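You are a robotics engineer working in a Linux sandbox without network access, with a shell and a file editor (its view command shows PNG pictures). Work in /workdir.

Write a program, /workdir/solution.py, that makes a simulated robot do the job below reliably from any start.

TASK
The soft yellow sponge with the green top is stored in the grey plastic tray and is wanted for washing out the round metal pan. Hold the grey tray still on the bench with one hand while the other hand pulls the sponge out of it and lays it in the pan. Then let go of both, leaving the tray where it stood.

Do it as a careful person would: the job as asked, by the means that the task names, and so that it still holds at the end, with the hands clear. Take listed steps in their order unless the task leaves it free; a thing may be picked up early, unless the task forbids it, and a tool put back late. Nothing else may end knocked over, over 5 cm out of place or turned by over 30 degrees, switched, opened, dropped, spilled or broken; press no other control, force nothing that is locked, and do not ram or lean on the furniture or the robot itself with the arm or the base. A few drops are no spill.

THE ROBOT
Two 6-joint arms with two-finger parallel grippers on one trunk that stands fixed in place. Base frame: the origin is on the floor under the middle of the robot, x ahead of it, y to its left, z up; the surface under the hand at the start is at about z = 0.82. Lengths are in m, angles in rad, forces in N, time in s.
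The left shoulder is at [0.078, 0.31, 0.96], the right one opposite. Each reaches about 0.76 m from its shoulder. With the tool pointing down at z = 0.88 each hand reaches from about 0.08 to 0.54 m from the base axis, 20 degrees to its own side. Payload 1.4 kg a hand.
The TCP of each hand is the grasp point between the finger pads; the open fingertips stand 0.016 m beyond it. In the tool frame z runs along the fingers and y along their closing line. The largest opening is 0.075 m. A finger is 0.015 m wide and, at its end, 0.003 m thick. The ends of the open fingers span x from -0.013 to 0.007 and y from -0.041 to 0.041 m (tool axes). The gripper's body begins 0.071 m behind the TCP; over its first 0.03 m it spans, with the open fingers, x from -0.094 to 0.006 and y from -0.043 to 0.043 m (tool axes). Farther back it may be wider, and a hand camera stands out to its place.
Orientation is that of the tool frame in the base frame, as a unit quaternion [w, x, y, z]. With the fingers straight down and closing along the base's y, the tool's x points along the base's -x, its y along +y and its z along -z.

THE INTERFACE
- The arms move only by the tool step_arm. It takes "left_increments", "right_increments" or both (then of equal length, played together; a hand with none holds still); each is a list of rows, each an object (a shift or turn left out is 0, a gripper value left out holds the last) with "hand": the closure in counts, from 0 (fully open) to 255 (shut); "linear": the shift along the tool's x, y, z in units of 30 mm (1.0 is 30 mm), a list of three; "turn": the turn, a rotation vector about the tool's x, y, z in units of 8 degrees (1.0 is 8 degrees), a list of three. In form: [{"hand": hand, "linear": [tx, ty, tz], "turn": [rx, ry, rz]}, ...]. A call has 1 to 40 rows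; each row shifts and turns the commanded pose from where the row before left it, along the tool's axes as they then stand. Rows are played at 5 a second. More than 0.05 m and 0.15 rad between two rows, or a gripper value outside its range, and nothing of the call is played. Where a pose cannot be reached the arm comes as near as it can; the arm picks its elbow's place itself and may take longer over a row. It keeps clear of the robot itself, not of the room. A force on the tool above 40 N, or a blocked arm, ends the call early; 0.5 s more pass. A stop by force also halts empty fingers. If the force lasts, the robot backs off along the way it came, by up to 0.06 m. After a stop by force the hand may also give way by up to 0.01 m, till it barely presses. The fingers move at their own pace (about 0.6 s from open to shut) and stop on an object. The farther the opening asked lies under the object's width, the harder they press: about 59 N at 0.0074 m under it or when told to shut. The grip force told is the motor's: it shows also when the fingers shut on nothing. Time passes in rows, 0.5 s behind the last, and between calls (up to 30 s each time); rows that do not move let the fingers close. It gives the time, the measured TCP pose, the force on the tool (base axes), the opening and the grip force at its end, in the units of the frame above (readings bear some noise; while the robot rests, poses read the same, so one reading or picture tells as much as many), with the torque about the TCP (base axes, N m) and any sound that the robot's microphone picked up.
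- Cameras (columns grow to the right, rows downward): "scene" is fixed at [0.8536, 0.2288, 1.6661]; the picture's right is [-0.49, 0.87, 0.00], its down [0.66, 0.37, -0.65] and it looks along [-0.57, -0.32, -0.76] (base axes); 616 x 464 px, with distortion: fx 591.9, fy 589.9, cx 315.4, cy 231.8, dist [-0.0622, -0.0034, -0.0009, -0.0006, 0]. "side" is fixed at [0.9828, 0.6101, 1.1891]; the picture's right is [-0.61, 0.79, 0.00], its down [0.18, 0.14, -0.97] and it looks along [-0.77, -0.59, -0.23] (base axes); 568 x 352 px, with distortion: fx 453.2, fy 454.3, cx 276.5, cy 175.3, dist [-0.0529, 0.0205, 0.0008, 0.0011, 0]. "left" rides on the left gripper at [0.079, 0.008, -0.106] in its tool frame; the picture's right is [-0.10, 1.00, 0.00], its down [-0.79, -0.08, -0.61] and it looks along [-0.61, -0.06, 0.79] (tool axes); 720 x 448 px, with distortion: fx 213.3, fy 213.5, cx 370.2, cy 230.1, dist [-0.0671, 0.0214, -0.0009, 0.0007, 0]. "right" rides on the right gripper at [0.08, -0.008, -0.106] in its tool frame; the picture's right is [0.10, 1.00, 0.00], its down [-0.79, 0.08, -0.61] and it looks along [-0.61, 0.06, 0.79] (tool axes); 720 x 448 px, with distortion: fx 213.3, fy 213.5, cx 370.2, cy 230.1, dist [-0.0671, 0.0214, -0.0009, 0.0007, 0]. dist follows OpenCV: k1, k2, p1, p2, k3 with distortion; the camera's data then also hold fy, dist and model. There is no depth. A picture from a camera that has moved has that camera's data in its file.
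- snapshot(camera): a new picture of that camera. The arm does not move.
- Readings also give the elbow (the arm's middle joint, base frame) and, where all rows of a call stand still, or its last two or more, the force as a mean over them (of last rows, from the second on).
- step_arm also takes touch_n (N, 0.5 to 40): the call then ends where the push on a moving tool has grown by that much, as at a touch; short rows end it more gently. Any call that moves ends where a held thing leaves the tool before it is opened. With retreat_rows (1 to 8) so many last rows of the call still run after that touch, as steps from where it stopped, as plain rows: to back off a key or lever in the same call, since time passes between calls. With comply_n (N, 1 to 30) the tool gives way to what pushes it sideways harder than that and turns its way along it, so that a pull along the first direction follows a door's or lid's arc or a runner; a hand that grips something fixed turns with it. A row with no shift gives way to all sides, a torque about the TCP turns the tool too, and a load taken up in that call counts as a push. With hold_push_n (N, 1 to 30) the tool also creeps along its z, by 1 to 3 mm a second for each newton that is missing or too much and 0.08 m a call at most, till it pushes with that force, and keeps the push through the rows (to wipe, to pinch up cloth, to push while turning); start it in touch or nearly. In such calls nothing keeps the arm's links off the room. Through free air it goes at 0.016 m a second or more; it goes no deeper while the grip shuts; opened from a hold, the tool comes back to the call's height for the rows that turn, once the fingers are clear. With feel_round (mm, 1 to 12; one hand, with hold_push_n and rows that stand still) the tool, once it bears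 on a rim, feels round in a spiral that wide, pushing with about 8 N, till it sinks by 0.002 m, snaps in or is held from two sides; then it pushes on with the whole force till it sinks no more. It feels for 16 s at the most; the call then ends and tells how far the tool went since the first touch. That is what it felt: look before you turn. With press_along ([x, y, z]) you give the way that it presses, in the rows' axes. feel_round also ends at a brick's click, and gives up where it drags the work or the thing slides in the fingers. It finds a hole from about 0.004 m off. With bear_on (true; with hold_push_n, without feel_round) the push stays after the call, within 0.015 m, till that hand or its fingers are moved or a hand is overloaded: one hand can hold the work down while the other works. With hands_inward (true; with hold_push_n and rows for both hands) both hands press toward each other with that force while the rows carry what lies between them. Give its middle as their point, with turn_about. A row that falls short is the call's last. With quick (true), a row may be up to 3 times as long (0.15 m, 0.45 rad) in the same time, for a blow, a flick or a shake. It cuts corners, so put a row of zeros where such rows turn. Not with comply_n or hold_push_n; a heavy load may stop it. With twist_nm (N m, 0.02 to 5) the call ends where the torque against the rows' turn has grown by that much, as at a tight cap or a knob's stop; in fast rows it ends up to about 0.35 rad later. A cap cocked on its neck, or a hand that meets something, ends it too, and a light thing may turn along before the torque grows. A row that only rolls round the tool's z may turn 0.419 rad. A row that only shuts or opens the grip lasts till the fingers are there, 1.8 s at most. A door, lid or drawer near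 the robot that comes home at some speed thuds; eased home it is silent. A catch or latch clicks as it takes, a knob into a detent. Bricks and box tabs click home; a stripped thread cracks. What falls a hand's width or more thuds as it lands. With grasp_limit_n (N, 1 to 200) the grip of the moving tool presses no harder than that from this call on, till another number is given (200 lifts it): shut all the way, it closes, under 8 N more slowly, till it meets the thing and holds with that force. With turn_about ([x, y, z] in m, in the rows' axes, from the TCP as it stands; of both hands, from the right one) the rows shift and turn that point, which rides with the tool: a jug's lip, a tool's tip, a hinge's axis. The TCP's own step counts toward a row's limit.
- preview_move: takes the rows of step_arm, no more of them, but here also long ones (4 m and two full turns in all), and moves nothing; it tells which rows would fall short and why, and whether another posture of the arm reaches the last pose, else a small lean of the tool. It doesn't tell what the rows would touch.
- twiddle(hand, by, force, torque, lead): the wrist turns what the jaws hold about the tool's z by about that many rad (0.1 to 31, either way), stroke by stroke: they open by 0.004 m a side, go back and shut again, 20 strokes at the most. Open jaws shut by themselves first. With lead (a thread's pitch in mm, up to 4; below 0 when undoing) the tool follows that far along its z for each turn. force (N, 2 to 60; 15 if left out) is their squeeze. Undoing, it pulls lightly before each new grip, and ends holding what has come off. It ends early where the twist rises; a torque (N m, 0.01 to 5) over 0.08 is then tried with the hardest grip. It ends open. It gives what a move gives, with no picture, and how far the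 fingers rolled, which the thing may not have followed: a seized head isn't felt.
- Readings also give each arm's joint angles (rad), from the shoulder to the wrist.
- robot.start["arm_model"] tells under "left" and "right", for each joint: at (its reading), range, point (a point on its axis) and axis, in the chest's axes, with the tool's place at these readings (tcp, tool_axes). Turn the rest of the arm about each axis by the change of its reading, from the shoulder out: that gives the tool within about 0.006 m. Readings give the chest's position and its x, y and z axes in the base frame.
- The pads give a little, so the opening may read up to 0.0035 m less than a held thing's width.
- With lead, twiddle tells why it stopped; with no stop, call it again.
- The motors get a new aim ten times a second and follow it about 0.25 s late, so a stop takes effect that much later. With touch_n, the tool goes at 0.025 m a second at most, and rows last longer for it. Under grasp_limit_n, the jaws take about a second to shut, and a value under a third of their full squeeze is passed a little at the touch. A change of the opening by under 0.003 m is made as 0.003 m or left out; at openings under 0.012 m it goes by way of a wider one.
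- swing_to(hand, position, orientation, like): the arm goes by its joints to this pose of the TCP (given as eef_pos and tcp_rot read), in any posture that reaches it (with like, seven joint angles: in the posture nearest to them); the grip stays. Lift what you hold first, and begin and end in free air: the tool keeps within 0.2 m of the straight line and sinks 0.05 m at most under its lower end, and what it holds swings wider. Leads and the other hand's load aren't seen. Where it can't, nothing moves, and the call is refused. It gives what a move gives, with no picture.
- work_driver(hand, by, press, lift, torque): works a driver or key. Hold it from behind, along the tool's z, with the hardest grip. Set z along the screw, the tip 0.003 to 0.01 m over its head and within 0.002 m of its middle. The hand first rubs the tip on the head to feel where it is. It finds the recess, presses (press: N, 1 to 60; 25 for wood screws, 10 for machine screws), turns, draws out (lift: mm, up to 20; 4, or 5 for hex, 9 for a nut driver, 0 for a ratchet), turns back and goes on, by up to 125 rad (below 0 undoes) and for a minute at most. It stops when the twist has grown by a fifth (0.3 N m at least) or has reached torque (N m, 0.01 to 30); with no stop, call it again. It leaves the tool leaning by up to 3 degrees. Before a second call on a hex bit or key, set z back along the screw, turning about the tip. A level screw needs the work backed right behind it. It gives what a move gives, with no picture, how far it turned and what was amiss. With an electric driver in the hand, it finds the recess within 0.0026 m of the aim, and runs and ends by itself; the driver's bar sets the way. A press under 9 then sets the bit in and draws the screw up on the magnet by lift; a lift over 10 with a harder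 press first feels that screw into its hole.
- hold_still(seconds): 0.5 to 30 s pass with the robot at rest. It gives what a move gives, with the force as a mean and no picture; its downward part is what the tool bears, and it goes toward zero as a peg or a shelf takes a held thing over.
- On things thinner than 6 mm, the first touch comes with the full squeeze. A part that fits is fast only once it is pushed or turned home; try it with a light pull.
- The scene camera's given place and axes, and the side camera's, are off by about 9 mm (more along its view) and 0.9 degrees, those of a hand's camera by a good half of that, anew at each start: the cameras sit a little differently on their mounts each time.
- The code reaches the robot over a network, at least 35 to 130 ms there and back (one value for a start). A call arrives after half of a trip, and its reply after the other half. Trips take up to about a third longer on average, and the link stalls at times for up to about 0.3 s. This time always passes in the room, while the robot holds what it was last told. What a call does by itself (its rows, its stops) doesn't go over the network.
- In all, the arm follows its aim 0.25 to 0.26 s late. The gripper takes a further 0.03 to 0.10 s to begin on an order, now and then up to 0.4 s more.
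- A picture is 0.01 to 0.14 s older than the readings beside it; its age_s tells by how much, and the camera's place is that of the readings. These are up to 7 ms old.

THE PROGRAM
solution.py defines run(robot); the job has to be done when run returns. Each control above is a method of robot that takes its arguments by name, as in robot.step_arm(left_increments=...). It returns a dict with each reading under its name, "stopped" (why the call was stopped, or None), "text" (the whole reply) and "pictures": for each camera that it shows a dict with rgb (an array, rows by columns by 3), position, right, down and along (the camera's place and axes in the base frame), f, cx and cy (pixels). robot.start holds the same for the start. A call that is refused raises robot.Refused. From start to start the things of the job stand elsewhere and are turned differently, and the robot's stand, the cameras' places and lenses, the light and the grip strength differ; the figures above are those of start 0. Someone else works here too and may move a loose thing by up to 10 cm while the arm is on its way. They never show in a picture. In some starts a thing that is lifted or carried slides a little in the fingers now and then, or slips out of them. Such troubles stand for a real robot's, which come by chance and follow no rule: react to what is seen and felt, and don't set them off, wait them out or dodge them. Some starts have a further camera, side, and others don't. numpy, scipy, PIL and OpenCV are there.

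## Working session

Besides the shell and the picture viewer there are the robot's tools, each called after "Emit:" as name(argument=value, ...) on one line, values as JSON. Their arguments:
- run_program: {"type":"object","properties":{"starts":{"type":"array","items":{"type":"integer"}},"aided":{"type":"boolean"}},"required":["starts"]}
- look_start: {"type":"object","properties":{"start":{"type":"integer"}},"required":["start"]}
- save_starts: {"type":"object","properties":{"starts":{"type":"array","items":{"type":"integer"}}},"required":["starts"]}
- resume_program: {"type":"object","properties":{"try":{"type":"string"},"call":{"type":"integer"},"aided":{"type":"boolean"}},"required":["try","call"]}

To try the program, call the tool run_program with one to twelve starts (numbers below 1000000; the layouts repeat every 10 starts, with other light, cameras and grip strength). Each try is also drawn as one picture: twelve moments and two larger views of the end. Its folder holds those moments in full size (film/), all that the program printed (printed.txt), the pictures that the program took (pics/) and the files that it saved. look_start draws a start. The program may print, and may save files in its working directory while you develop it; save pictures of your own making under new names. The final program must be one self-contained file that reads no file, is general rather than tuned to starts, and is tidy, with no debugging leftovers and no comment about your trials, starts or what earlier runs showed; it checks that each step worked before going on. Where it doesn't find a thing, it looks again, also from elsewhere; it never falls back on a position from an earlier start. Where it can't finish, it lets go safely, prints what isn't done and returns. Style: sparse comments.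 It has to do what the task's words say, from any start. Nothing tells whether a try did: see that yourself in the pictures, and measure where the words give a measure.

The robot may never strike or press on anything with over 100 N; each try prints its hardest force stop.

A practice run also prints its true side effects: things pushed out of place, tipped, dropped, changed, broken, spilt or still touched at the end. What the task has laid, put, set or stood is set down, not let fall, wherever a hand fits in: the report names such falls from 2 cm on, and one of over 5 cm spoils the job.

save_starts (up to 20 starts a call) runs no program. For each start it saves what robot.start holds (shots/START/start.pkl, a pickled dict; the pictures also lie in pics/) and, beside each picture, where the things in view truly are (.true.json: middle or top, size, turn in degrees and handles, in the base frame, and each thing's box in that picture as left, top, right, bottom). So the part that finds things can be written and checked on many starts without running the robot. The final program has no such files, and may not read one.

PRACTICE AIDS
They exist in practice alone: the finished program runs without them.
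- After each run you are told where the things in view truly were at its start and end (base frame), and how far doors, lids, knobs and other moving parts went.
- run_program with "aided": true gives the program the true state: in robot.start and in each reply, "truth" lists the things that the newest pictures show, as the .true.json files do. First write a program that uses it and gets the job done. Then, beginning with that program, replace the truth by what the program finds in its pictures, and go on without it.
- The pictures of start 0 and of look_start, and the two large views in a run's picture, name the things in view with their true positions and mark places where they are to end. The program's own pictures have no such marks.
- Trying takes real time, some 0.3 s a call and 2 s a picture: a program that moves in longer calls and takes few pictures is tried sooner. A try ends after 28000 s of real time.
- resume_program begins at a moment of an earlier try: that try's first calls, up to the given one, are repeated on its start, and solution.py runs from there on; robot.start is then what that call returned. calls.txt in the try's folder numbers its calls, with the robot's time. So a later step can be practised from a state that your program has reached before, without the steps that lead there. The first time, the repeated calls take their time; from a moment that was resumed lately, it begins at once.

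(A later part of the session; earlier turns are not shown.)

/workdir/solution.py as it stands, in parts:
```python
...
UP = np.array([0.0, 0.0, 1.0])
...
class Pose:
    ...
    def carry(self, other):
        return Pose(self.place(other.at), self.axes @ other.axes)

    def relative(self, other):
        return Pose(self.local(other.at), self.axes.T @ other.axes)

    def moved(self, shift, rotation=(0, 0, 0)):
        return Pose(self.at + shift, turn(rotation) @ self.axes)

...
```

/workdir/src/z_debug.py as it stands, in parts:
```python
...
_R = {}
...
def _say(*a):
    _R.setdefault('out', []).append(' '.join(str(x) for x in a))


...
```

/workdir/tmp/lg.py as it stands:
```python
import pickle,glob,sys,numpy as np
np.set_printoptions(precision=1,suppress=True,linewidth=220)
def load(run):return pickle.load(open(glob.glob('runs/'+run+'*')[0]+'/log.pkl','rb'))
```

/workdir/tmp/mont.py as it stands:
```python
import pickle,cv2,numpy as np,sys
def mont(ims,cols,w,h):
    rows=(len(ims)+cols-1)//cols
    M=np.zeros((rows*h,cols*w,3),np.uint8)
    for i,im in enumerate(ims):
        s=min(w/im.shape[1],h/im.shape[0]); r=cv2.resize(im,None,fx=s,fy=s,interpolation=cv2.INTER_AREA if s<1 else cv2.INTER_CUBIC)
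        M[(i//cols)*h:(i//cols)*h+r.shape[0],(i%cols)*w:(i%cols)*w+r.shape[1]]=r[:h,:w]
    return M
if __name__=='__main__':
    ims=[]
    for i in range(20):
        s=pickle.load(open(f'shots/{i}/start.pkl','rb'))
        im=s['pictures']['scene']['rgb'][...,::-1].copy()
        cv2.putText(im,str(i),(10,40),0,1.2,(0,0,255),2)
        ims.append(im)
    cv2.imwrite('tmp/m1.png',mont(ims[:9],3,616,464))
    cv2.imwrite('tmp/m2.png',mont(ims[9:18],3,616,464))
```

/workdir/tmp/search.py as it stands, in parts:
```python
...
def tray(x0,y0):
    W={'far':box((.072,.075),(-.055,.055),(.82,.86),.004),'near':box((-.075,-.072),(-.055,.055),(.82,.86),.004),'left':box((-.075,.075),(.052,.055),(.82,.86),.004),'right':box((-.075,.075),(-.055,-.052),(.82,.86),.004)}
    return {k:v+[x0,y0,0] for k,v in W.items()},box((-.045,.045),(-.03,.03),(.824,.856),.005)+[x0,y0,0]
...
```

```bash
cd /workdir; cat src/d_flow.py; cat src/z_debug.py
```

```text
LOOSE = [0.02, 0.02, 0.02, 0.08, 0.08, 0.1]
UPRIGHT = [0.01, 0.01, 0.02, 0, 0, 0.1]
WIDE = (24, 16, 10, 6, 4, 3, 2)
TUMBLES = Rotation.from_euler("ZYX", list(itertools.product(
    range(0, 360, 15), (-25, 0, 25, 90), (0, 20, 40, 60, 90, 120, 140, 160, 180))), degrees=True).as_matrix()


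def find(view, model, guess, spread, reach, yaws=(0.0,), heights=(0.0,), keep=4):
    return best(refine(view, model, pose, spread, (5, 4, 3, 2, 2))
                for pose in sweep(view, model, guess, reach, yaws, heights, keep=keep))


def find_near(view, model, guess, spread, reach):
    seen = refine(view, model, guess, spread)
    return seen if seen.score > 0.8 else best([seen, find(view, model, guess, spread, reach, heights=(-0.012, 0, 0.012))])


def find_stored(view, spread):
    fits = [refine(view, sponge_model, patch, spread) for patch in green_patches(view, BENCH + TRAY_FLOOR)]
    return best(fit for fit in fits if greenness(view, fit) > 0.8)


def find_tumbled(view, expected=None):
    """Finds the sponge however it lies, first where it is expected."""
    def fit(guess, blob):
        sponge = refine(view, tumbled_model, guess, [0.015] * 3 + [0.2] * 3, (10, 7, 5, 3, 2, 2))
        sponge.score = (sponge.score + overlap(view, sponge, blob)) / 2
        return sponge

    blobs = list(foam_blobs(view))
    fits = [fit(expected, blob) for blob, _ in blobs if expected]
    if best(fits).score < 0.7:
        for blob, pixel in blobs:
            guesses = []
            for axes in TUMBLES:
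                height = BENCH + PAN_FLOOR - ((SPONGE_HULL - SPONGE_MIDDLE) @ axes[2]).min()
                guesses.append(Pose(view.on_plane(pixel, height)[0] - axes @ SPONGE_MIDDLE, axes))
            fits += [fit(guess, blob) for guess in sorted(guesses, key=lambda g: -overlap(view, g, blob))[:12]]
    return best(fits)


def find_tray(view, guess, inside):
    """Fits the tray with the sponge in it; gives the tray's pose and the sponge's pose in the tray."""
    def with_sponge(tray):
        shifted = refine(view, stored_model(inside), tray, [0.01, 0.01, 0, 0, 0, 0.1], WIDE)
        lying = tray.relative(shifted.carry(inside)) if shifted.score > 0.6 else inside
        return refine(view, filled_model(lying), tray, LOOSE, (3, 2, 2)), lying

    guesses = [guess]
    sponge = find_stored(view, LOOSE)
    if sponge.score > 0.4:
        yaw = guess.yaw + wrap(sponge.yaw - guess.carry(inside).yaw)
        guesses.append(level(*sponge.at[:2], BENCH, yaw))
    starts = guesses + [refine(view, stored_model(inside), pose, LOOSE, WIDE) for pose in guesses]
    fits = [with_sponge(refine(view, model, pose, LOOSE)) for pose in starts for model in (filled_model(inside), tray_model)]
    if max(fit.score for fit, _ in fits) < 0.85:
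        fits += [with_sponge(find(view, model, pose, LOOSE, 0.03, (-0.1, 0, 0.1), np.arange(-2, 3) * 0.012))
                 for pose in guesses for model in (filled_model(inside), tray_model)]
    return max(fits, key=lambda fit: fit[0].score - 3 * apart(fit[1], inside))


def on_bench(view, seen):
    """Slides a pose that was seen from afar along the line of sight till it stands on the bench."""
    x, y, _ = view.eye + (seen.at - view.eye) * (BENCH - view.eye[2]) / (seen.at[2] - view.eye[2])
    return level(x, y, BENCH, seen.yaw)


class Job:
    def __init__(self, robot):
        self.robot, self.state = robot, dict(robot.start)
        self.hands = [Hand(robot, side, self.state) for side in ("left", "right")]
        self.holder, self.taker = self.hands
        self.tray = self.stood = self.pan = self.sponge = None
        self.held = self.taken_at = None
        self.holding = self.laid = False

    # Seeing

    def view(self, hand):
        view = hand.view()
        self.hands[hand is self.hands[0]].hide_in(view, own=False)
        return view

    def scene(self):
        return View(self.robot.snapshot(camera="scene")["pictures"]["scene"])

    def search(self, name, finder):
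        """Looks over the whole bench, from one place after another, till the finder sees its thing."""
        def views():
            yield self.scene()
            for hand in [self.taker] if self.holding else [self.taker, self.holder]:
                for aside in (0.15, 0.35):
                    hand.rise(0.14)
                    hand.move(Pose([0.33, aside * hand.sign, BENCH + 0.2], tool(0, 18)))
                    yield self.view(hand)
                yield self.scene()

        for view in views():
            seen = finder(view)
            note("search", name, view, seen)
            if seen.score > 0.6:
                return on_bench(view, seen)
        raise Setback(f"the {name} is not to be seen")

    def search_tray(self):
        def finder(view):
            sponge = find_stored(view, UPRIGHT)
            fits = [find(view, tray_model, sponge, UPRIGHT, 0.03, np.arange(-3, 4) * 0.1)] if sponge.score > 0.5 else []
            if best(fits).score < 0.6 and self.tray:
                fits.append(find(view, tray_model, self.tray, UPRIGHT, 0.12, np.arange(-3, 4) * 0.15))
            return best(fits)

        tray = self.search("tray", finder)
        if not self.tray or self.stored():
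            self.sponge = tray.moved(TRAY_FLOOR * UP)
        self.tray = self.stood = tray

    def search_pan(self):
        self.pan = self.search("pan", lambda view: find(view, pan_model, level(0.4, 0), UPRIGHT, 0.5, keep=5))

    def stored(self):
        """Whether the sponge was last seen lying in the tray, green side up."""
        return bool(self.sponge and self.sponge.axes[2, 2] > 0.98
                    and np.all(np.abs(self.tray.local(self.sponge.at)) < [0.035, 0.03, 0.015]))

    def level_by(self, hand, seen):
        """Corrects the hand's height and lean by a thing that stands on the bench; gives that thing's pose."""
        upright = turn(turn_between(seen.axes, level(0, 0, 0, seen.yaw).axes))
        x, y, _ = hand.pose.at + upright @ (seen.at - hand.pose.at)
        true = level(x, y, BENCH, seen.yaw)
        hand.correct(seen, true)
        return true

    def fit_tray(self, view):
        """The tray's pose in a picture; what the picture shows of the sponge in it is noted."""
        if self.stored():
            seen, inside = find_tray(view, self.tray, self.tray.relative(self.sponge))
            note("tray", view, seen, seen.carry(inside))
            if seen.score > 0.6 and greenness(view, seen.carry(inside)) > 0.5:
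                self.sponge = self.tray.carry(inside)
                return seen
            self.sponge = None
        seen = find_near(view, tray_model, self.tray, LOOSE, 0.03)
        note("tray", view, seen, seen)
        return seen

    def see_tray(self, hand):
        """The holder's look places the tray; the taker's look corrects the taker. Gives how far off it was."""
        stored, before = self.stored(), self.tray
        seen = self.fit_tray(self.view(hand))
        if seen.score < 0.6:
            self.sponge = before.moved(TRAY_FLOOR * UP) if stored else self.sponge
            raise Setback("the tray is not in view")
        if hand is self.holder:
            self.tray = self.level_by(hand, seen)
            if stored and self.sponge:
                self.sponge = self.tray.carry(before.relative(self.sponge))
        else:
            hand.correct(seen, self.tray)
        return apart(seen, before)

    def see_pan(self, view):
        seen = find_near(view, pan_model, self.pan, [0.02, 0.02, 0.01, 0.03, 0.03, 0], 0.13)
        note("pan", view, seen)
        if seen.score > 0.55:
            self.pan = self.level_by(self.taker, seen)
            self.taker.register(view)
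        return seen.score > 0.55

    def see_sponge(self):
        """Finds the sponge with the taker's camera, along with the tray or the pan beside it."""
        hand = self.taker
        view = self.view(hand)
        if not self.stored():
            self.see_pan(view)
        tray = self.fit_tray(view)
        if tray.score > 0.6 and np.linalg.norm((hand.pose.at - self.tray.at)[:2]) < 0.2:
            pan = hand.pose.relative(self.pan)
            hand.correct(tray, self.tray)
            hand.register(view)
            if not self.stored():
                self.pan = level(*hand.pose.carry(pan).at[:2])
        if not self.stored():
            seen = find_tumbled(view, self.sponge)
            note("sponge", view, seen)
            self.sponge = seen if seen.score > 0.55 else None
        if not self.sponge:
            raise Setback("the sponge is not in view")

    def see_held(self):
        """Checks that the sponge is in the fingers and finds how it sits there; gives the picture without it."""
        hand = self.taker
        if hand.opening < 0.012:
            raise Setback("the sponge is not in the fingers")
        view, guess = self.view(hand), hand.pose.carry(self.held)
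        model = ends_model if guess.axes[2, 2] > 0.7 else tumbled_model
        seen = refine(view, model, guess, [0.008, 0.003, 0.005, 0.05, 0.12, 0.05])
        if seen.score < 0.7:
            seen = best([seen, refine(view, model, guess, [0.015, 0.005, 0.015, 0.1, 0.3, 0.1], WIDE)])
        note("sponge", view, seen, _t(seen.relative(hand.pose)), _t(self.held.relative(ORIGIN)), hand.opening, hand.squeeze)
        if seen.score > 0.5:
            self.held = hand.pose.relative(seen)
        view.hide(hand.pose.carry(self.held).place(SPONGE_HULL))
        return view

    def recover_sponge(self):
        """Looks down from where the hand is, else searches the bench and goes to look there."""
        hand, place = self.taker, self.taker.pose.at
        for last in (False, True):
            y = hand.sign * max(hand.sign * place[1], hand.sign * self.tray.at[1] + 0.11)
            hand.move(Pose([min(place[0] - 0.02, 0.4), y, BENCH + 0.15], tool(0, 20)))
            try:
                return self.see_sponge()
            except Setback:
                if last:
                    raise
                place = self.search("sponge", find_tumbled).at

    # The steps

    def stand_by(self):
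        """Brings both hands to where their cameras overlook the tray."""
        goals = {hand: Pose(self.tray.at + [-0.04, 0.115 * hand.sign, 0.16], tool(0, 30)) for hand in self.hands}
        for hand in sorted(goals, key=lambda hand: hand.sign * (hand.pose.at[1] - goals[hand].at[1])):
            hand.move(goals[hand], pace=0.03)

    def pinched(self):
        return 0.002 < self.holder.opening < 0.006 and self.holder.squeeze > 3

    def hold_tray(self):
        self.search_tray()
        self.search_pan()
        self.holder, self.taker = self.hands[::1 if self.pan.at[1] < self.tray.at[1] + 0.05 else -1]
        hand = self.holder
        self.stand_by()
        self.see_tray(hand)
        if not self.sponge:
            self.recover_sponge()
            self.stand_by()
        self.see_sponge()
        gap, hold, take = pair_up(pinches(hand, self.tray, self.sponge, self.pan),
                                  grasps(self.taker, self.tray, self.sponge, self.pan))
        note("plan", gap, self.tray.relative(hold.pose), self.tray.relative(take.pose), take.exits[0])
        planned, pinch, (low, high) = self.tray, self.tray.relative(hold.pose), hold.exits
        hand.grip(PINCH_OPENING)
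        for shift in (high + 0.02 * UP, high - 0.01 * UP):
            hand.move(self.tray.carry(pinch).moved(shift))
            self.see_tray(hand)
            if apart(planned, self.tray) > 0.035:
                raise Setback("the tray has moved")
        goal = self.tray.carry(pinch)
        hand.move(goal.moved(low), pace=0.012)
        if apart(self.fit_tray(self.view(self.taker)), planned) > 0.012:
            raise Setback("the tray has moved")
        hand.come_down(goal, low)
        note("at", hand, goal)
        hand.grip(0.009)
        hand.grip(0, PINCH_FORCE)
        note("at", hand, goal)
        if not self.pinched():
            raise Setback("the fingers have missed the tray's wall")
        self.holding = True

    def beside_holder(self, options):
        gap, _, option = pair_up([Option(self.holder.pose, [], self.holder.cloud(), 0)], options)
        note("plan", gap, self.tray.relative(self.holder.pose), self.tray.relative(option.pose), option.exits[0])
        return option

    def take_sponge(self):
        hand = self.taker
        self.see_sponge() if self.sponge else self.recover_sponge()
        take = self.beside_holder(grasps(hand, self.tray, self.sponge, self.pan))
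        planned, grasp, (low, high) = self.sponge, self.sponge.relative(take.pose), take.exits
        for shift in (high + [0, 0.025 * hand.sign, 0.015], high):
            hand.move(self.sponge.carry(grasp).moved(shift))
            self.see_sponge()
            if apart(planned, self.sponge) > (0.012 if self.stored() else 0.035):
                raise Setback("the sponge has moved")
        goal = self.sponge.carry(grasp)
        hand.come_down(goal, low)
        note("at", hand, goal)
        if not self.pinched():
            raise Setback("the tray is no longer held")
        self.held, self.sponge, self.taken_at = hand.pose.relative(self.sponge), None, goal
        hand.grip(0, GRASP_FORCE)
        note("at", hand, goal)
        self.see_held()
        hand.move(goal.moved(low), goal.moved(high), pace=0.01)
        note("at", hand, goal.moved(high))

    def lift_sponge(self):
        hand = self.taker
        missing = BENCH + CARRY_HEIGHT - hand.pose.carry(self.held).place(SPONGE_HULL)[:, 2].min()
        if missing > 0.014:
            hand.rise(hand.pose.at[2] - BENCH + missing)

    def lay_sponge(self):
        hand, above = self.taker, CARRY_HEIGHT * UP
        self.lift_sponge()
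        lay = self.beside_holder(lays(hand, self.held, self.pan))
        for _ in range(6):
            way = (lay.pose.at - hand.pose.at) * [1, 1, 0]
            far = np.linalg.norm(way) > 0.11
            hand.move(lay.pose.moved(above - far * 0.08 * way / np.linalg.norm(way)))
            if not self.see_pan(self.see_held()):
                self.search_pan()
                raise Setback("the pan has moved")
            lay = self.beside_holder(lays(hand, self.held, self.pan))
            if np.linalg.norm((lay.pose.at - hand.pose.at)[:2]) < 0.02:
                break
        else:
            raise Setback("the hand does not get over the pan")
        hand.come_down(lay.pose, above - 0.008 * UP)
        note("at", hand, lay.pose)
        if hand.opening < 0.012:
            raise Setback("the sponge is not in the fingers")
        self.release_sponge(lay.pose.at[2] - BENCH)

    def release_sponge(self, height):
        hand = self.taker
        sponge = hand.pose.carry(self.held)
        resting = sponge.place(SPONGE_MIDDLE)[2]
        hand.grip(OPEN)
        for rise in (0.036, 0.09):
            hand.rise(height + rise)
            view = self.view(hand)
            self.see_pan(view)
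            sponge = find_tumbled(view, sponge)
            note("sponge", view, sponge)
            x, y, z = sponge.place(SPONGE_MIDDLE)
            if sponge.score < 0.5 or z > max(resting + 0.008, BENCH + 0.028) or np.hypot(*(self.pan.at[:2] - [x, y])) > 0.035:
                raise Setback("the sponge does not lie in the pan")
        self.held, self.sponge, self.laid = None, sponge, True

    def let_go(self, hand):
        """Opens a hand and lifts it clear."""
        if hand is self.holder:
            self.holding = False
        opening = PINCH_OPENING if hand is self.holder else OPEN
        if hand.opening < opening - 0.003:
            hand.grip(opening)
        hand.rise(0.14)

    def regroup(self, trouble):
        """After a setback each hand keeps what it still has, or lets go and rises."""
        if self.held:
            self.taker.grip(0, GRASP_FORCE)
            self.held = self.held if self.taker.opening > 0.012 else None
        if not self.held:
            self.let_go(self.taker)
            if not (self.holding and self.pinched()) or isinstance(trouble, NoRoom):
                self.let_go(self.holder)

    def advance(self):
        if not self.held:
            if not self.holding:
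                self.hold_tray()
            self.take_sponge()
        self.lay_sponge()

    def put_back(self):
        """Sets a sponge that is still held down where it was taken."""
        if self.held and self.taker.opening > 0.012:
            self.lift_sponge()
            above = 0.036 * way_out(self.taken_at)
            self.taker.move(self.taken_at.moved(above + 0.03 * UP))
            self.taker.come_down(self.taken_at, above)

    def check_tray(self):
        if self.laid:
            seen = self.search("tray", lambda view: find(view, tray_model, self.stood, UPRIGHT, 0.06, (-0.2, 0, 0.2)))
            if apart(seen, self.stood) > 0.03:
                raise Setback("the tray does not stand where it stood")


def run(robot):
    job, trouble = Job(robot), None
    for _ in range(10):
        try:
            if trouble:
                job.regroup(trouble)
            job.advance()
            break
        except Setback as setback:
            trouble = setback
            print(f"Setback: {trouble}.")
            note("setback", trouble)
    for step in (job.put_back, lambda: job.let_go(job.taker), lambda: job.let_go(job.holder), job.check_tray):
        try:
            step()
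        except Setback as setback:
            print(f"Not done: {setback}.")
    print("The sponge lies in the pan." if job.laid else "Not done: the sponge is not laid in the pan.")


import pickle as _pk
_LOG = []
_R = {}
_DROP = 0
np.set_printoptions(precision=1, suppress=True, linewidth=220)


def _p(p):
    return f"{p.at * 1000} r{np.degrees(Rotation.from_matrix(p.axes).as_rotvec())} s{p.score:.2f}"


def _t(p):
    return f"{p.at * 1000} {Rotation.from_matrix(p.axes @ np.diag([-1., 1, -1])).as_euler('ZXY', degrees=True)}"


def _draw(im, v, t, model, col):
    for u in v.project(t.place(model(t.local(v.eye))[0])):
        cv2.circle(im, tuple(int(k) for k in np.rint((u + .5) * 2 - .5)), 1, col, -1)


def _save(tag, v, items):
    im = cv2.resize(np.clip(v.rgb[..., ::-1], 0, 255).astype(np.uint8), None, fx=2, fy=2, interpolation=cv2.INTER_CUBIC)
    for c in cv2.findContours(v.hidden, cv2.RETR_LIST, cv2.CHAIN_APPROX_NONE)[0]:
        cv2.polylines(im, [c * 2], True, (255, 255, 0), 1)
    for t, m, col in items:
        _draw(im, v, t, m, col)
    _R['n'] = _R.get('n', 0) + 1
    cv2.putText(im, f"{_R['n']} {tag}", (330, 60), 0, 1.2, (0, 0, 255), 2)
    cv2.imwrite(f"v{_R['n']:02d}_{tag}.jpg", im)
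    return _R['n']


def _say(*a):
    _R.setdefault('out', []).append(' '.join(str(x) for x in a))


def note(tag, *a):
    if tag == 'search':
        name, v, seen = a
        n = _save(tag, v, [(seen, dict(tray=tray_model, pan=pan_model, sponge=tumbled_model)[name], (0, 0, 255))])
        _say(n, tag, name, _p(seen))
    elif tag == 'tray':
        v, seen, sp = a
        n = _save(tag, v, [(seen, tray_model, (0, 0, 255))] + [(sp, sponge_model, (255, 0, 255))] * (sp is not seen))
        _say(n, tag, _p(seen), '| sp', seen.relative(sp).at[:2] * 1000, '%.1f' % np.degrees(seen.relative(sp).yaw))
    elif tag == 'pan':
        v, seen = a
        _say(_save(tag, v, [(seen, pan_model, (0, 0, 255))]), tag, _p(seen))
    elif tag == 'sponge':
        v, seen = a[:2]
        _say(_save(tag, v, [(seen, tumbled_model, (255, 0, 255))]), tag, _p(seen), 'mid', seen.place(SPONGE_MIDDLE) * 1000, *a[2:])
    elif tag == 'plan':
        _say(tag, '%.1f' % (a[0] * 1000), _t(a[1]), _t(a[2]), a[3] * 1000)
    elif tag == 'at':
        h, g = a
        s, r = g.way_to(h.pose)
        _say(tag, h.side, s * 1000, np.degrees(r), 'F', np.array(h.state[h.side + '_contact_force']), 'w %.1f' % (h.opening * 1000), h.state[h.side + '_grip_force'])
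    elif tag == 'scene':
        _say(_save(tag, a[0], []), 'scene')
    elif tag == 'snap':
        j, h = a
        _say(_save(tag, j.view(h), []), 'snap')
    else:
        _say(tag, *a)


class _Spy:
    def __init__(self, robot):
        self.r, self.start, self.Refused = robot, robot.start, robot.Refused
        self.truth = {}
        self.see(robot.start)

    def see(self, x):
        for t in x.get('truth') or []:
            if t['name'] in ('parts tray', 'sponge', 'soil pan'):
                c = np.array(t['centre'])
                if t['name'] not in self.truth or np.linalg.norm(c - self.truth[t['name']]) > 0.0015:
                    self.truth[t['name']] = c
                    _say('   TRUTH', t['name'], c * 1000, t.get('yaw', ''), t.get('tilt', ''), t.get('top_z', ''))

    def drop(self, name, k):
        rows = k.get('right_increments')
        if not (_DROP and name == 'step_arm' and rows and _LOG) or 'dropped' in _R:
            return
        st = [x for n, _, x in _LOG if n == 'step_arm'][-1:]
        if not st or not (0.02 < st[0]['right_grip_width'] < 0.065 and st[0]['right_eef_pos'][2] > 0.885):
            return
        if 'left' not in _R:
            rng = np.random.default_rng(int(self.start['pictures']['scene']['rgb'].sum()) + _DROP)
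            D = self.truth['parts tray'][1] - self.truth['soil pan'][1]
            _R['left'] = self.truth['parts tray'][1] - rng.choice([rng.uniform(0.025, 0.085), rng.uniform(D - 0.105, D - 0.02), rng.uniform(0.02, D - 0.01)], p=[.4, .4, .2])
        y = st[0]['right_eef_pos'][1] - 0.003
        for i, r in enumerate(rows):
            dy = r.get('linear', [0, 0, 0])[1] * 0.03
            if y + dy < _R['left']:
                f = min(max((y - _R['left']) / max(-dy, 1e-6), 0), 1)
                _R['dropped'] = 1
                self.r.step_arm(right_increments=rows[:i] + [{'linear': [v * f for v in r.get('linear', [0, 0, 0])]}, {}])
                self.r.step_arm(right_increments=[{'hand': 0}, {}], grasp_limit_n=200)
                x = self.r.step_arm(right_increments=[{'hand': 255}, {}], grasp_limit_n=7)
                x['stopped'] = 'practice drop at y %.3f' % _R['left']
                return x
            y += dy

    def __getattr__(self, name):
        def call(**k):
            x = self.drop(name, k) or getattr(self.r, name)(**k)
            _LOG.append((name, k, {n: v for n, v in x.items() if n != 'arm_model'}))
            self.see(x)
            if name != 'snapshot':
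                odd = [l[:160] for l in x['text'].split('\n') if not re.match(r'(left|right|clock|chest)', l) and l.strip()]
                if x.get('stopped') or odd:
                    _say('   TEXT', x.get('clock'), odd)
            return x
        return call


import re
_run = run


def run(robot):
    try:
        _run(_Spy(robot))
    finally:
        _pk.dump((robot.start, _LOG), open('log.pkl', 'wb'))
        open('notes.txt', 'w').write('\n'.join(_R.get('out', [])) + '\n')
```

```bash
cd /workdir; ls runs/013_start1031 runs/013_start1031/film; cat runs/013_start1031/notes.txt | cut -c1-200; cat runs/013_start1031/printed.txt; tail -3 runs/013_start1031/calls.txt
```

```text
runs/013_start1031:
calls.txt
film
film.png
log.pkl
notes.txt
pics
printed.txt
solution.py
v01_search.jpg
v02_search.jpg
v03_tray.jpg
v04_tray.jpg
v05_tray.jpg
v06_tray.jpg
v07_tray.jpg
v08_tray.jpg
v09_tray.jpg
v10_tray.jpg
v11_sponge.jpg
v12_sponge.jpg
v13_pan.jpg
v14_sponge.jpg
v15_pan.jpg
v16_pan.jpg
v17_sponge.jpg
v18_pan.jpg
v19_sponge.jpg
v20_search.jpg

runs/013_start1031/film:
00_0s.png
01_0s.png
02_6s.png
03_16s.png
04_21s.png
05_28s.png
06_38s.png
07_45s.png
08_54s.png
09_60s.png
10_70s.png
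11_70s.png
1 search tray [443.8  56.1 831.9] r[0.  0.  0.2] s0.98
2 search pan [ 417.7 -349.2  826. ] r[-0.  0. -0.] s0.87
3 tray [444.2  87.6 800.2] r[ 5.2  3.7 -3.7] s0.95 | sp [ 1.1 -1. ] -1.0
4 tray [450.5  66.5 807.5] r[-1.4  1.9  1.3] s0.96 | sp [ 1.4 -0.1] -0.9
plan 14.5 [-73.5  27.5  38.9] [-90.   0. -56.] [21.3 -0.5 40.2] [ -0.9   9.1 -29.1] [ 6.6 -6.3 36. ]
5 tray [467.   53.8 831.1] r[-4.1 -3.5 -2.4] s0.88 | sp [ 1.9 -1.1] -1.0
6 tray [459.8  62.1 819.6] r[ 0.  -0.1 -2.5] s0.86 | sp [ 1.9 -0.9] -0.8
7 tray [455.4  71.5 819.5] r[ 0.1  0.1 -3.6] s0.94 | sp [1.7 0.6] -1.0
at left [-2.3  1.8 -2.8] [0.5 1.  0.4] F [0.1 0.3 1.9] w 21.2 0.1
at left [-1.2  1.8 -4. ] [0.5 0.5 0.5] F [ 0.6 -0.5  2. ] w 4.0 12.4
8 tray [453.7  71.4 819.9] r[-0.1 -0.  -3.5] s0.95 | sp [2.1 0.6] -1.0
plan 13.8 [-74.8  29.2  34.9] [-89.5  -0.5 -55.5] [22.   0.2 40.1] [ -1.    9.1 -29.1] [ 6.7 -6.2 36. ]
9 tray [454.5  63.6 821.1] r[ 1.1 -0.9 -2.6] s0.89 | sp [1.8 0.7] -1.1
10 tray [457.2  63.5 821.2] r[-0.1  0.5 -2.1] s0.87 | sp [1.3 0. ] -1.1
at right [ 0.7 -2.6  1.7] [-0.1 -0.2 -0. ] F [-1.3 -2.9  1.1] w 74.9 0.2
at right [ 3.4 -2.4  2.7] [-0.1 -1.  -0.5] F [-0.7 -0.8  2.4] w 38.9 4.0
11 sponge [463.4  63.6 822.1] r[-1.5  1.1 -3.9] s0.84 mid [463.7  64.1 838.5] [20.3 -5.  41.1] [  0.2  10.5 -31.2] [20.8 -2.6 37.7] [ -0.    8.9 -29.2] 0.0389 4.0
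at right [-1.  -0.1 -3.5] [-0.6  0.   0.1] F [2.6 3.6 0.6] w 33.5 4.5
plan 25.0 [-74.7  29.3  34.9] [-89.4  -0.5 -55.7] [  -7.3 -422.    48.3] [  2.5   5.  -32. ] [ 7.2 -3.1 36. ]
12 sponge [ 424.6 -279.3  890.9] r[-6.2 -1.5 -1.6] s0.71 mid [ 424.2 -277.5  907.3] [22.2 -6.5 45.9] [  1.4  11.  -30.9] [20.3 -5.  41.1] [  0.2  10.5 -31.2] 0.0335 4.2
13 pan [ 435.7 -320.7  821.1] r[ 0.5  0.2 -0. ] s0.90
plan 25.0 [-74.7  29.3  34.8] [-89.4  -0.5 -55.7] [  15.  -387.5   54. ] [  2.5   5.  -32. ] [ 7.2 -3.1 36. ]
14 sponge [ 435.7 -323.3  894.6] r[-6.2 -0.7 -1.8] s0.76 mid [ 435.6 -321.6  911. ] [22.1 -6.4 46.1] [  1.7  11.  -31. ] [22.2 -6.5 45.9] [  1.4  11.  -30.9] 0.0335 4.4
15 pan [ 438.5 -321.2  819. ] r[-0.4 -0.2  0. ] s0.89
plan 25.0 [-74.6  29.3  34.8] [-89.4  -0.5 -55.7] [  16.9 -385.9   54.2] [  2.5   5.  -32. ] [ 7.2 -3.1 36. ]
at right [-1.2 -0.7 -0.1] [-0.2  0.2  0.2] F [-0.1 -0.7  1.6] w 33.5 4.8
16 pan [ 439.1 -320.7  820.4] r[-0.2 -0.9  0. ] s0.97
17 sponge [ 437.7 -324.6  821.7] r[ 0.1  1.1 -0.3] s0.93 mid [ 438.  -324.6  838.2]
18 pan [ 438.3 -319.   820.6] r[-0.4 -1.   0. ] s1.00
19 sponge [ 434.8 -322.   821.1] r[ 0.9  0.6 -0.4] s0.99 mid [ 434.9 -322.2  837.6]
20 search tray [440.8  55.2 829.7] r[-0.   0.   0.4] s0.88
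The sponge lies in the pan.
44 67.1 s step_arm
45 70.1 s step_arm
46 70.1 s snapshot
```

View /workdir/runs/013_start1031/film.png

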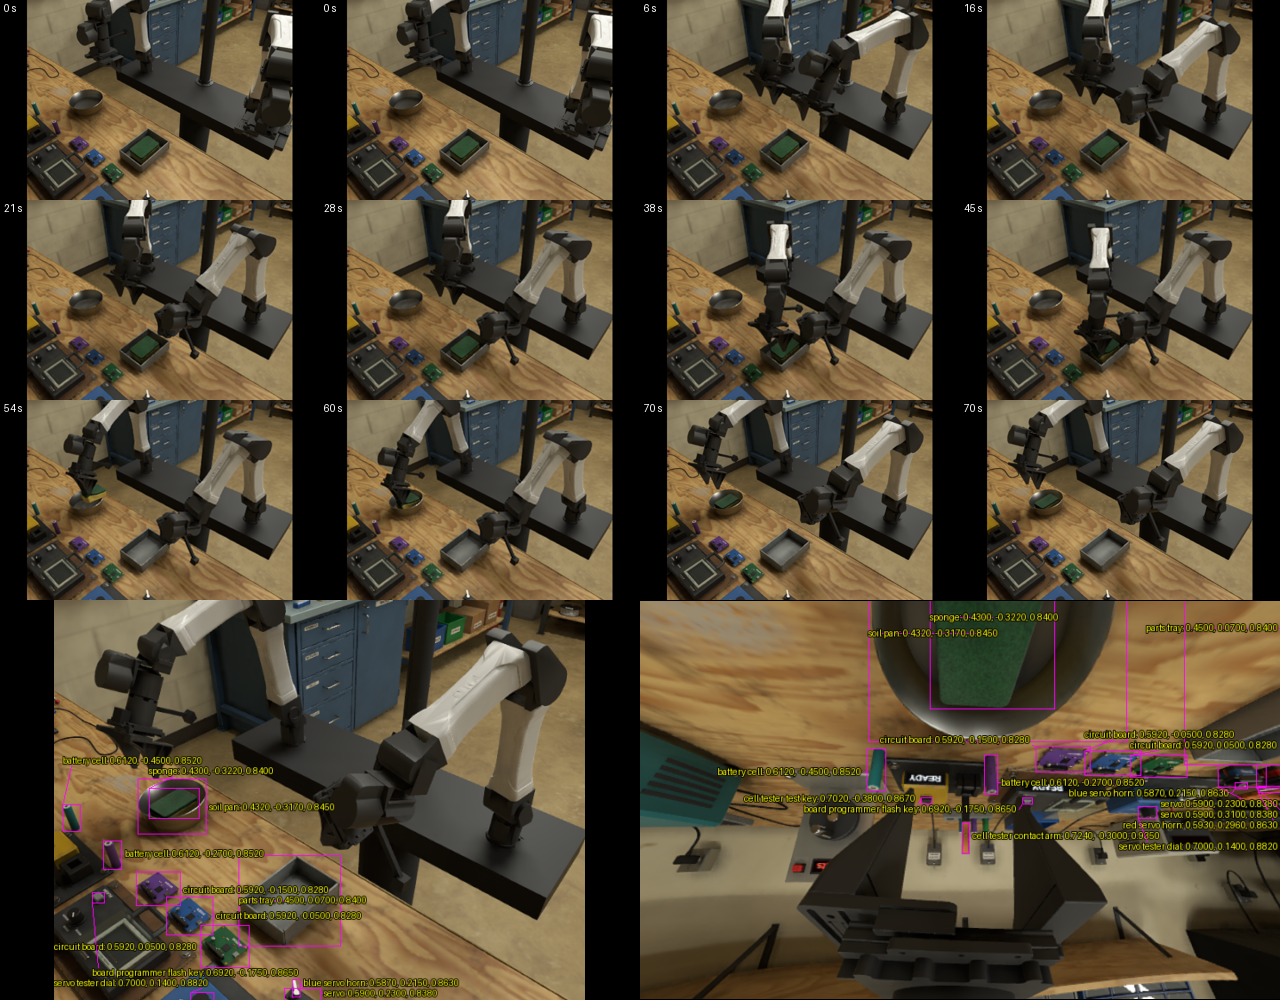

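```bash
cd /workdir; cat tmp/rp.py tmp/vm.py; for d in runs/013_*; do echo $d $(grep -c . $d/notes.txt) $(grep -E "^at right" $d/notes.txt | awk '{print $(NF-1)}' | tr '\n' ' '); done
```

```text
import sys;sys.path.insert(0,'tmp')
from lg import *
exec(''.join(open(f).read() for f in sorted(glob.glob('src/[a-d]_*.py'))))
exec(open('src/z_debug.py').read().split('class _Spy')[0])
from mont import mont
class Rb:
    def __init__(s,start):s.start=start
    def snapshot(s,camera):return s.x
def views(run):
    s,L=load(run);rb=Rb(s);st=dict(s);H={k:Hand(rb,k,st) for k in('left','right')}
    for n,k,x in L:
        if n!='snapshot':st.update(x);continue
        if k['camera'] in H:
            rb.x=x;yield H[k['camera']],H[k['camera']].view(),x
import sys,glob,cv2;sys.path.insert(0,'tmp')
from mont import mont
run=glob.glob('runs/'+sys.argv[1]+'*')[0];ns=[int(x) for x in sys.argv[2:]]
fs=sorted(glob.glob(run+'/v*.jpg'))
if ns:fs=[f for f in fs if int(f.split('/v')[-1][:2]) in ns]
ims=[cv2.imread(f) for f in fs];ims=[i[0:800,300:1180] if i.shape[1]==1440 else i for i in ims]
c=3 if len(ims)>4 else 2;w=600 if c==3 else 800
cv2.imwrite('tmp/m1.png',mont(ims,c,w,int(w*800/880)))
runs/013_start1031 31 74.9 38.9 33.5 33.5
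runs/013_start123450 31 74.9 53.0 53.0 53.0
runs/013_start2742 32 75.0 53.7 53.7 53.7
runs/013_start326 31 75.0 51.5 48.2 48.2
runs/013_start48017 31 74.9 54.0 50.9 50.9
runs/013_start53 34 75.0 42.6 41.6 41.6
runs/013_start598 34 74.9 53.8 53.8 53.8
runs/013_start70239 31 74.9 51.4 51.4 51.4
runs/013_start764 32 75.1 51.3 51.1 51.1
runs/013_start9185 31 74.9 49.3 46.2 46.2
```

```bash
cd /workdir; cat >> src/z_debug.py <<'EOF'


_FAKE = 0


def _wrap(name, after):
    plain = getattr(Job, name)

    def method(self, *a, **k):
        try:
            return plain(self, *a, **k)
        finally:
            _R['c' + name] = _R.get('c' + name, 0) + 1
            after(self, name, _R['c' + name])
    setattr(Job, name, method)


def _fake(job, name, count):
    if 'mode' not in _R:
        _R['rng'] = np.random.default_rng(int(job.robot.start['pictures']['scene']['rgb'].sum()) + _FAKE)
        _R['mode'] = _R['rng'].choice(list(_MODES))
    rng, mode = _R['rng'], _R['mode']
    when = dict(A=('search_pan', 1), B=('search_pan', 1), C=('see_sponge', 1), D=('see_pan', 1), E=('see_tray', 3), F=('see_tray', 2))[mode]
    if (name, count) != when:
        return
    thing = job.pan if mode in 'BD' else job.tray
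    for _ in range(100):
        a = rng.uniform(0, 7)
        off = rng.choice([rng.uniform(0.02, 0.10), rng.uniform(0.08, 0.10)]) * np.array([np.cos(a), np.sin(a), 0])
        if 0.35 < (thing.at + off)[0] < 0.49:
            break
    spin = UP * rng.uniform(-0.2, 0.2)
    _say('FAKE', mode, off * 1000, np.degrees(spin))
    print('FAKE', mode, off * 1000, np.degrees(spin))
    if mode in 'BD':
        job.pan = job.pan.moved(off)
    else:
        inside = job.tray.relative(job.sponge)
        job.tray, job.stood = job.tray.moved(off, spin), job.stood.moved(off, spin)
        job.sponge = job.tray.carry(inside)


_MODES = 'ABCDEF'
if _FAKE:
    for _n in ('search_pan', 'see_sponge', 'see_pan', 'see_tray'):
        _wrap(_n, _fake)
EOF
cat > tmp/build.sh <<'EOF'
cd /workdir; if [ "$1" = final ]; then cat src/[a-d]_*.py | python tmp/strip.py > solution.py; else cat src/[a-d]_*.py src/z_debug.py | sed "s/^_DROP = 0/_DROP = ${1:-0}/; s/^_FAKE = 0/_FAKE = ${2:-0}/; s/^_MODES = .*/_MODES = '${3:-ABCDEF}'/" > solution.py; fi; python -c "import solution" && wc -l solution.py
EOF
sh tmp/build.sh 0 1; cat tmp/p3.py
```

```text
1345 solution.py
exec(open('tmp/rp.py').read())
import time
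rng=np.random.default_rng(0)
for k in (0,1,2,3,4,9):
    s=pickle.load(open(f'shots/{k}/start.pkl','rb'))
    import json
    T={t['name']:t for t in json.load(open(glob.glob(f'shots/{k}/pics/*scene.true.json')[0]))} if 0 else None
    tj=json.load(open(glob.glob(f'shots/{k}/pics/*scene*.true.json')[0]))
    tj=tj if isinstance(tj,list) else tj['things']
    T={t['name']:t for t in tj}
    st=dict(s);rb=Rb(s);L,R=Hand(rb,'left',st),Hand(rb,'right',st)
    tray=level(*T['parts tray']['centre'][:2]);pan=level(*T['soil pan']['centre'][:2])
    sp=tray.moved([0.001,0,TRAY_FLOOR])
    t=time.time();gap,hold,take=pair_up(pinches(L,tray,sp,pan),grasps(R,tray,sp,pan))
    print(k,'%.1fs'%(time.time()-t),'%.1f'%(gap*1e3),_t(tray.relative(hold.pose)),_t(sp.relative(take.pose)))
    for d in ():
        s2=level(sp.at[0]+d[0]/1e3,sp.at[1]+d[1]/1e3,sp.at[2],np.radians(d[2]))
        try:
            gap,_,take=pair_up([hold],grasps(R,tray,s2,pan))
            print('     ',d,'%.1f'%(gap*1e3),_t(s2.relative(take.pose)),'tray gap %.1f'%(1e3*tray_gap(take.pose.place(R.shape(OPEN)),tray)))
        except Setback as e:print('     ',d,e)
    gap,hold,take=pair_up(pinches(L,tray,sp,pan),grasps(R,tray,sp,pan))
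    held=take.pose.relative(sp)
    for dp in ([0,0],[.1,0],[-.07,0],[0,-.1],[.07,-.07]):
        p2=pan.moved([*dp,0]);t=time.time()
        try:
            g,_,lay=pair_up([hold],lays(R,held,p2));print('   lay',dp,'%.1fs'%(time.time()-t),'%.1f'%(g*1e3),_t(p2.relative(lay.pose)),_p(p2.relative(lay.pose.carry(held))),'%.1f'%(1e3*pan_gap(lay.pose.place(R.shape(OPEN)),p2)))
        except Setback as e:print('   lay',dp,e)
```

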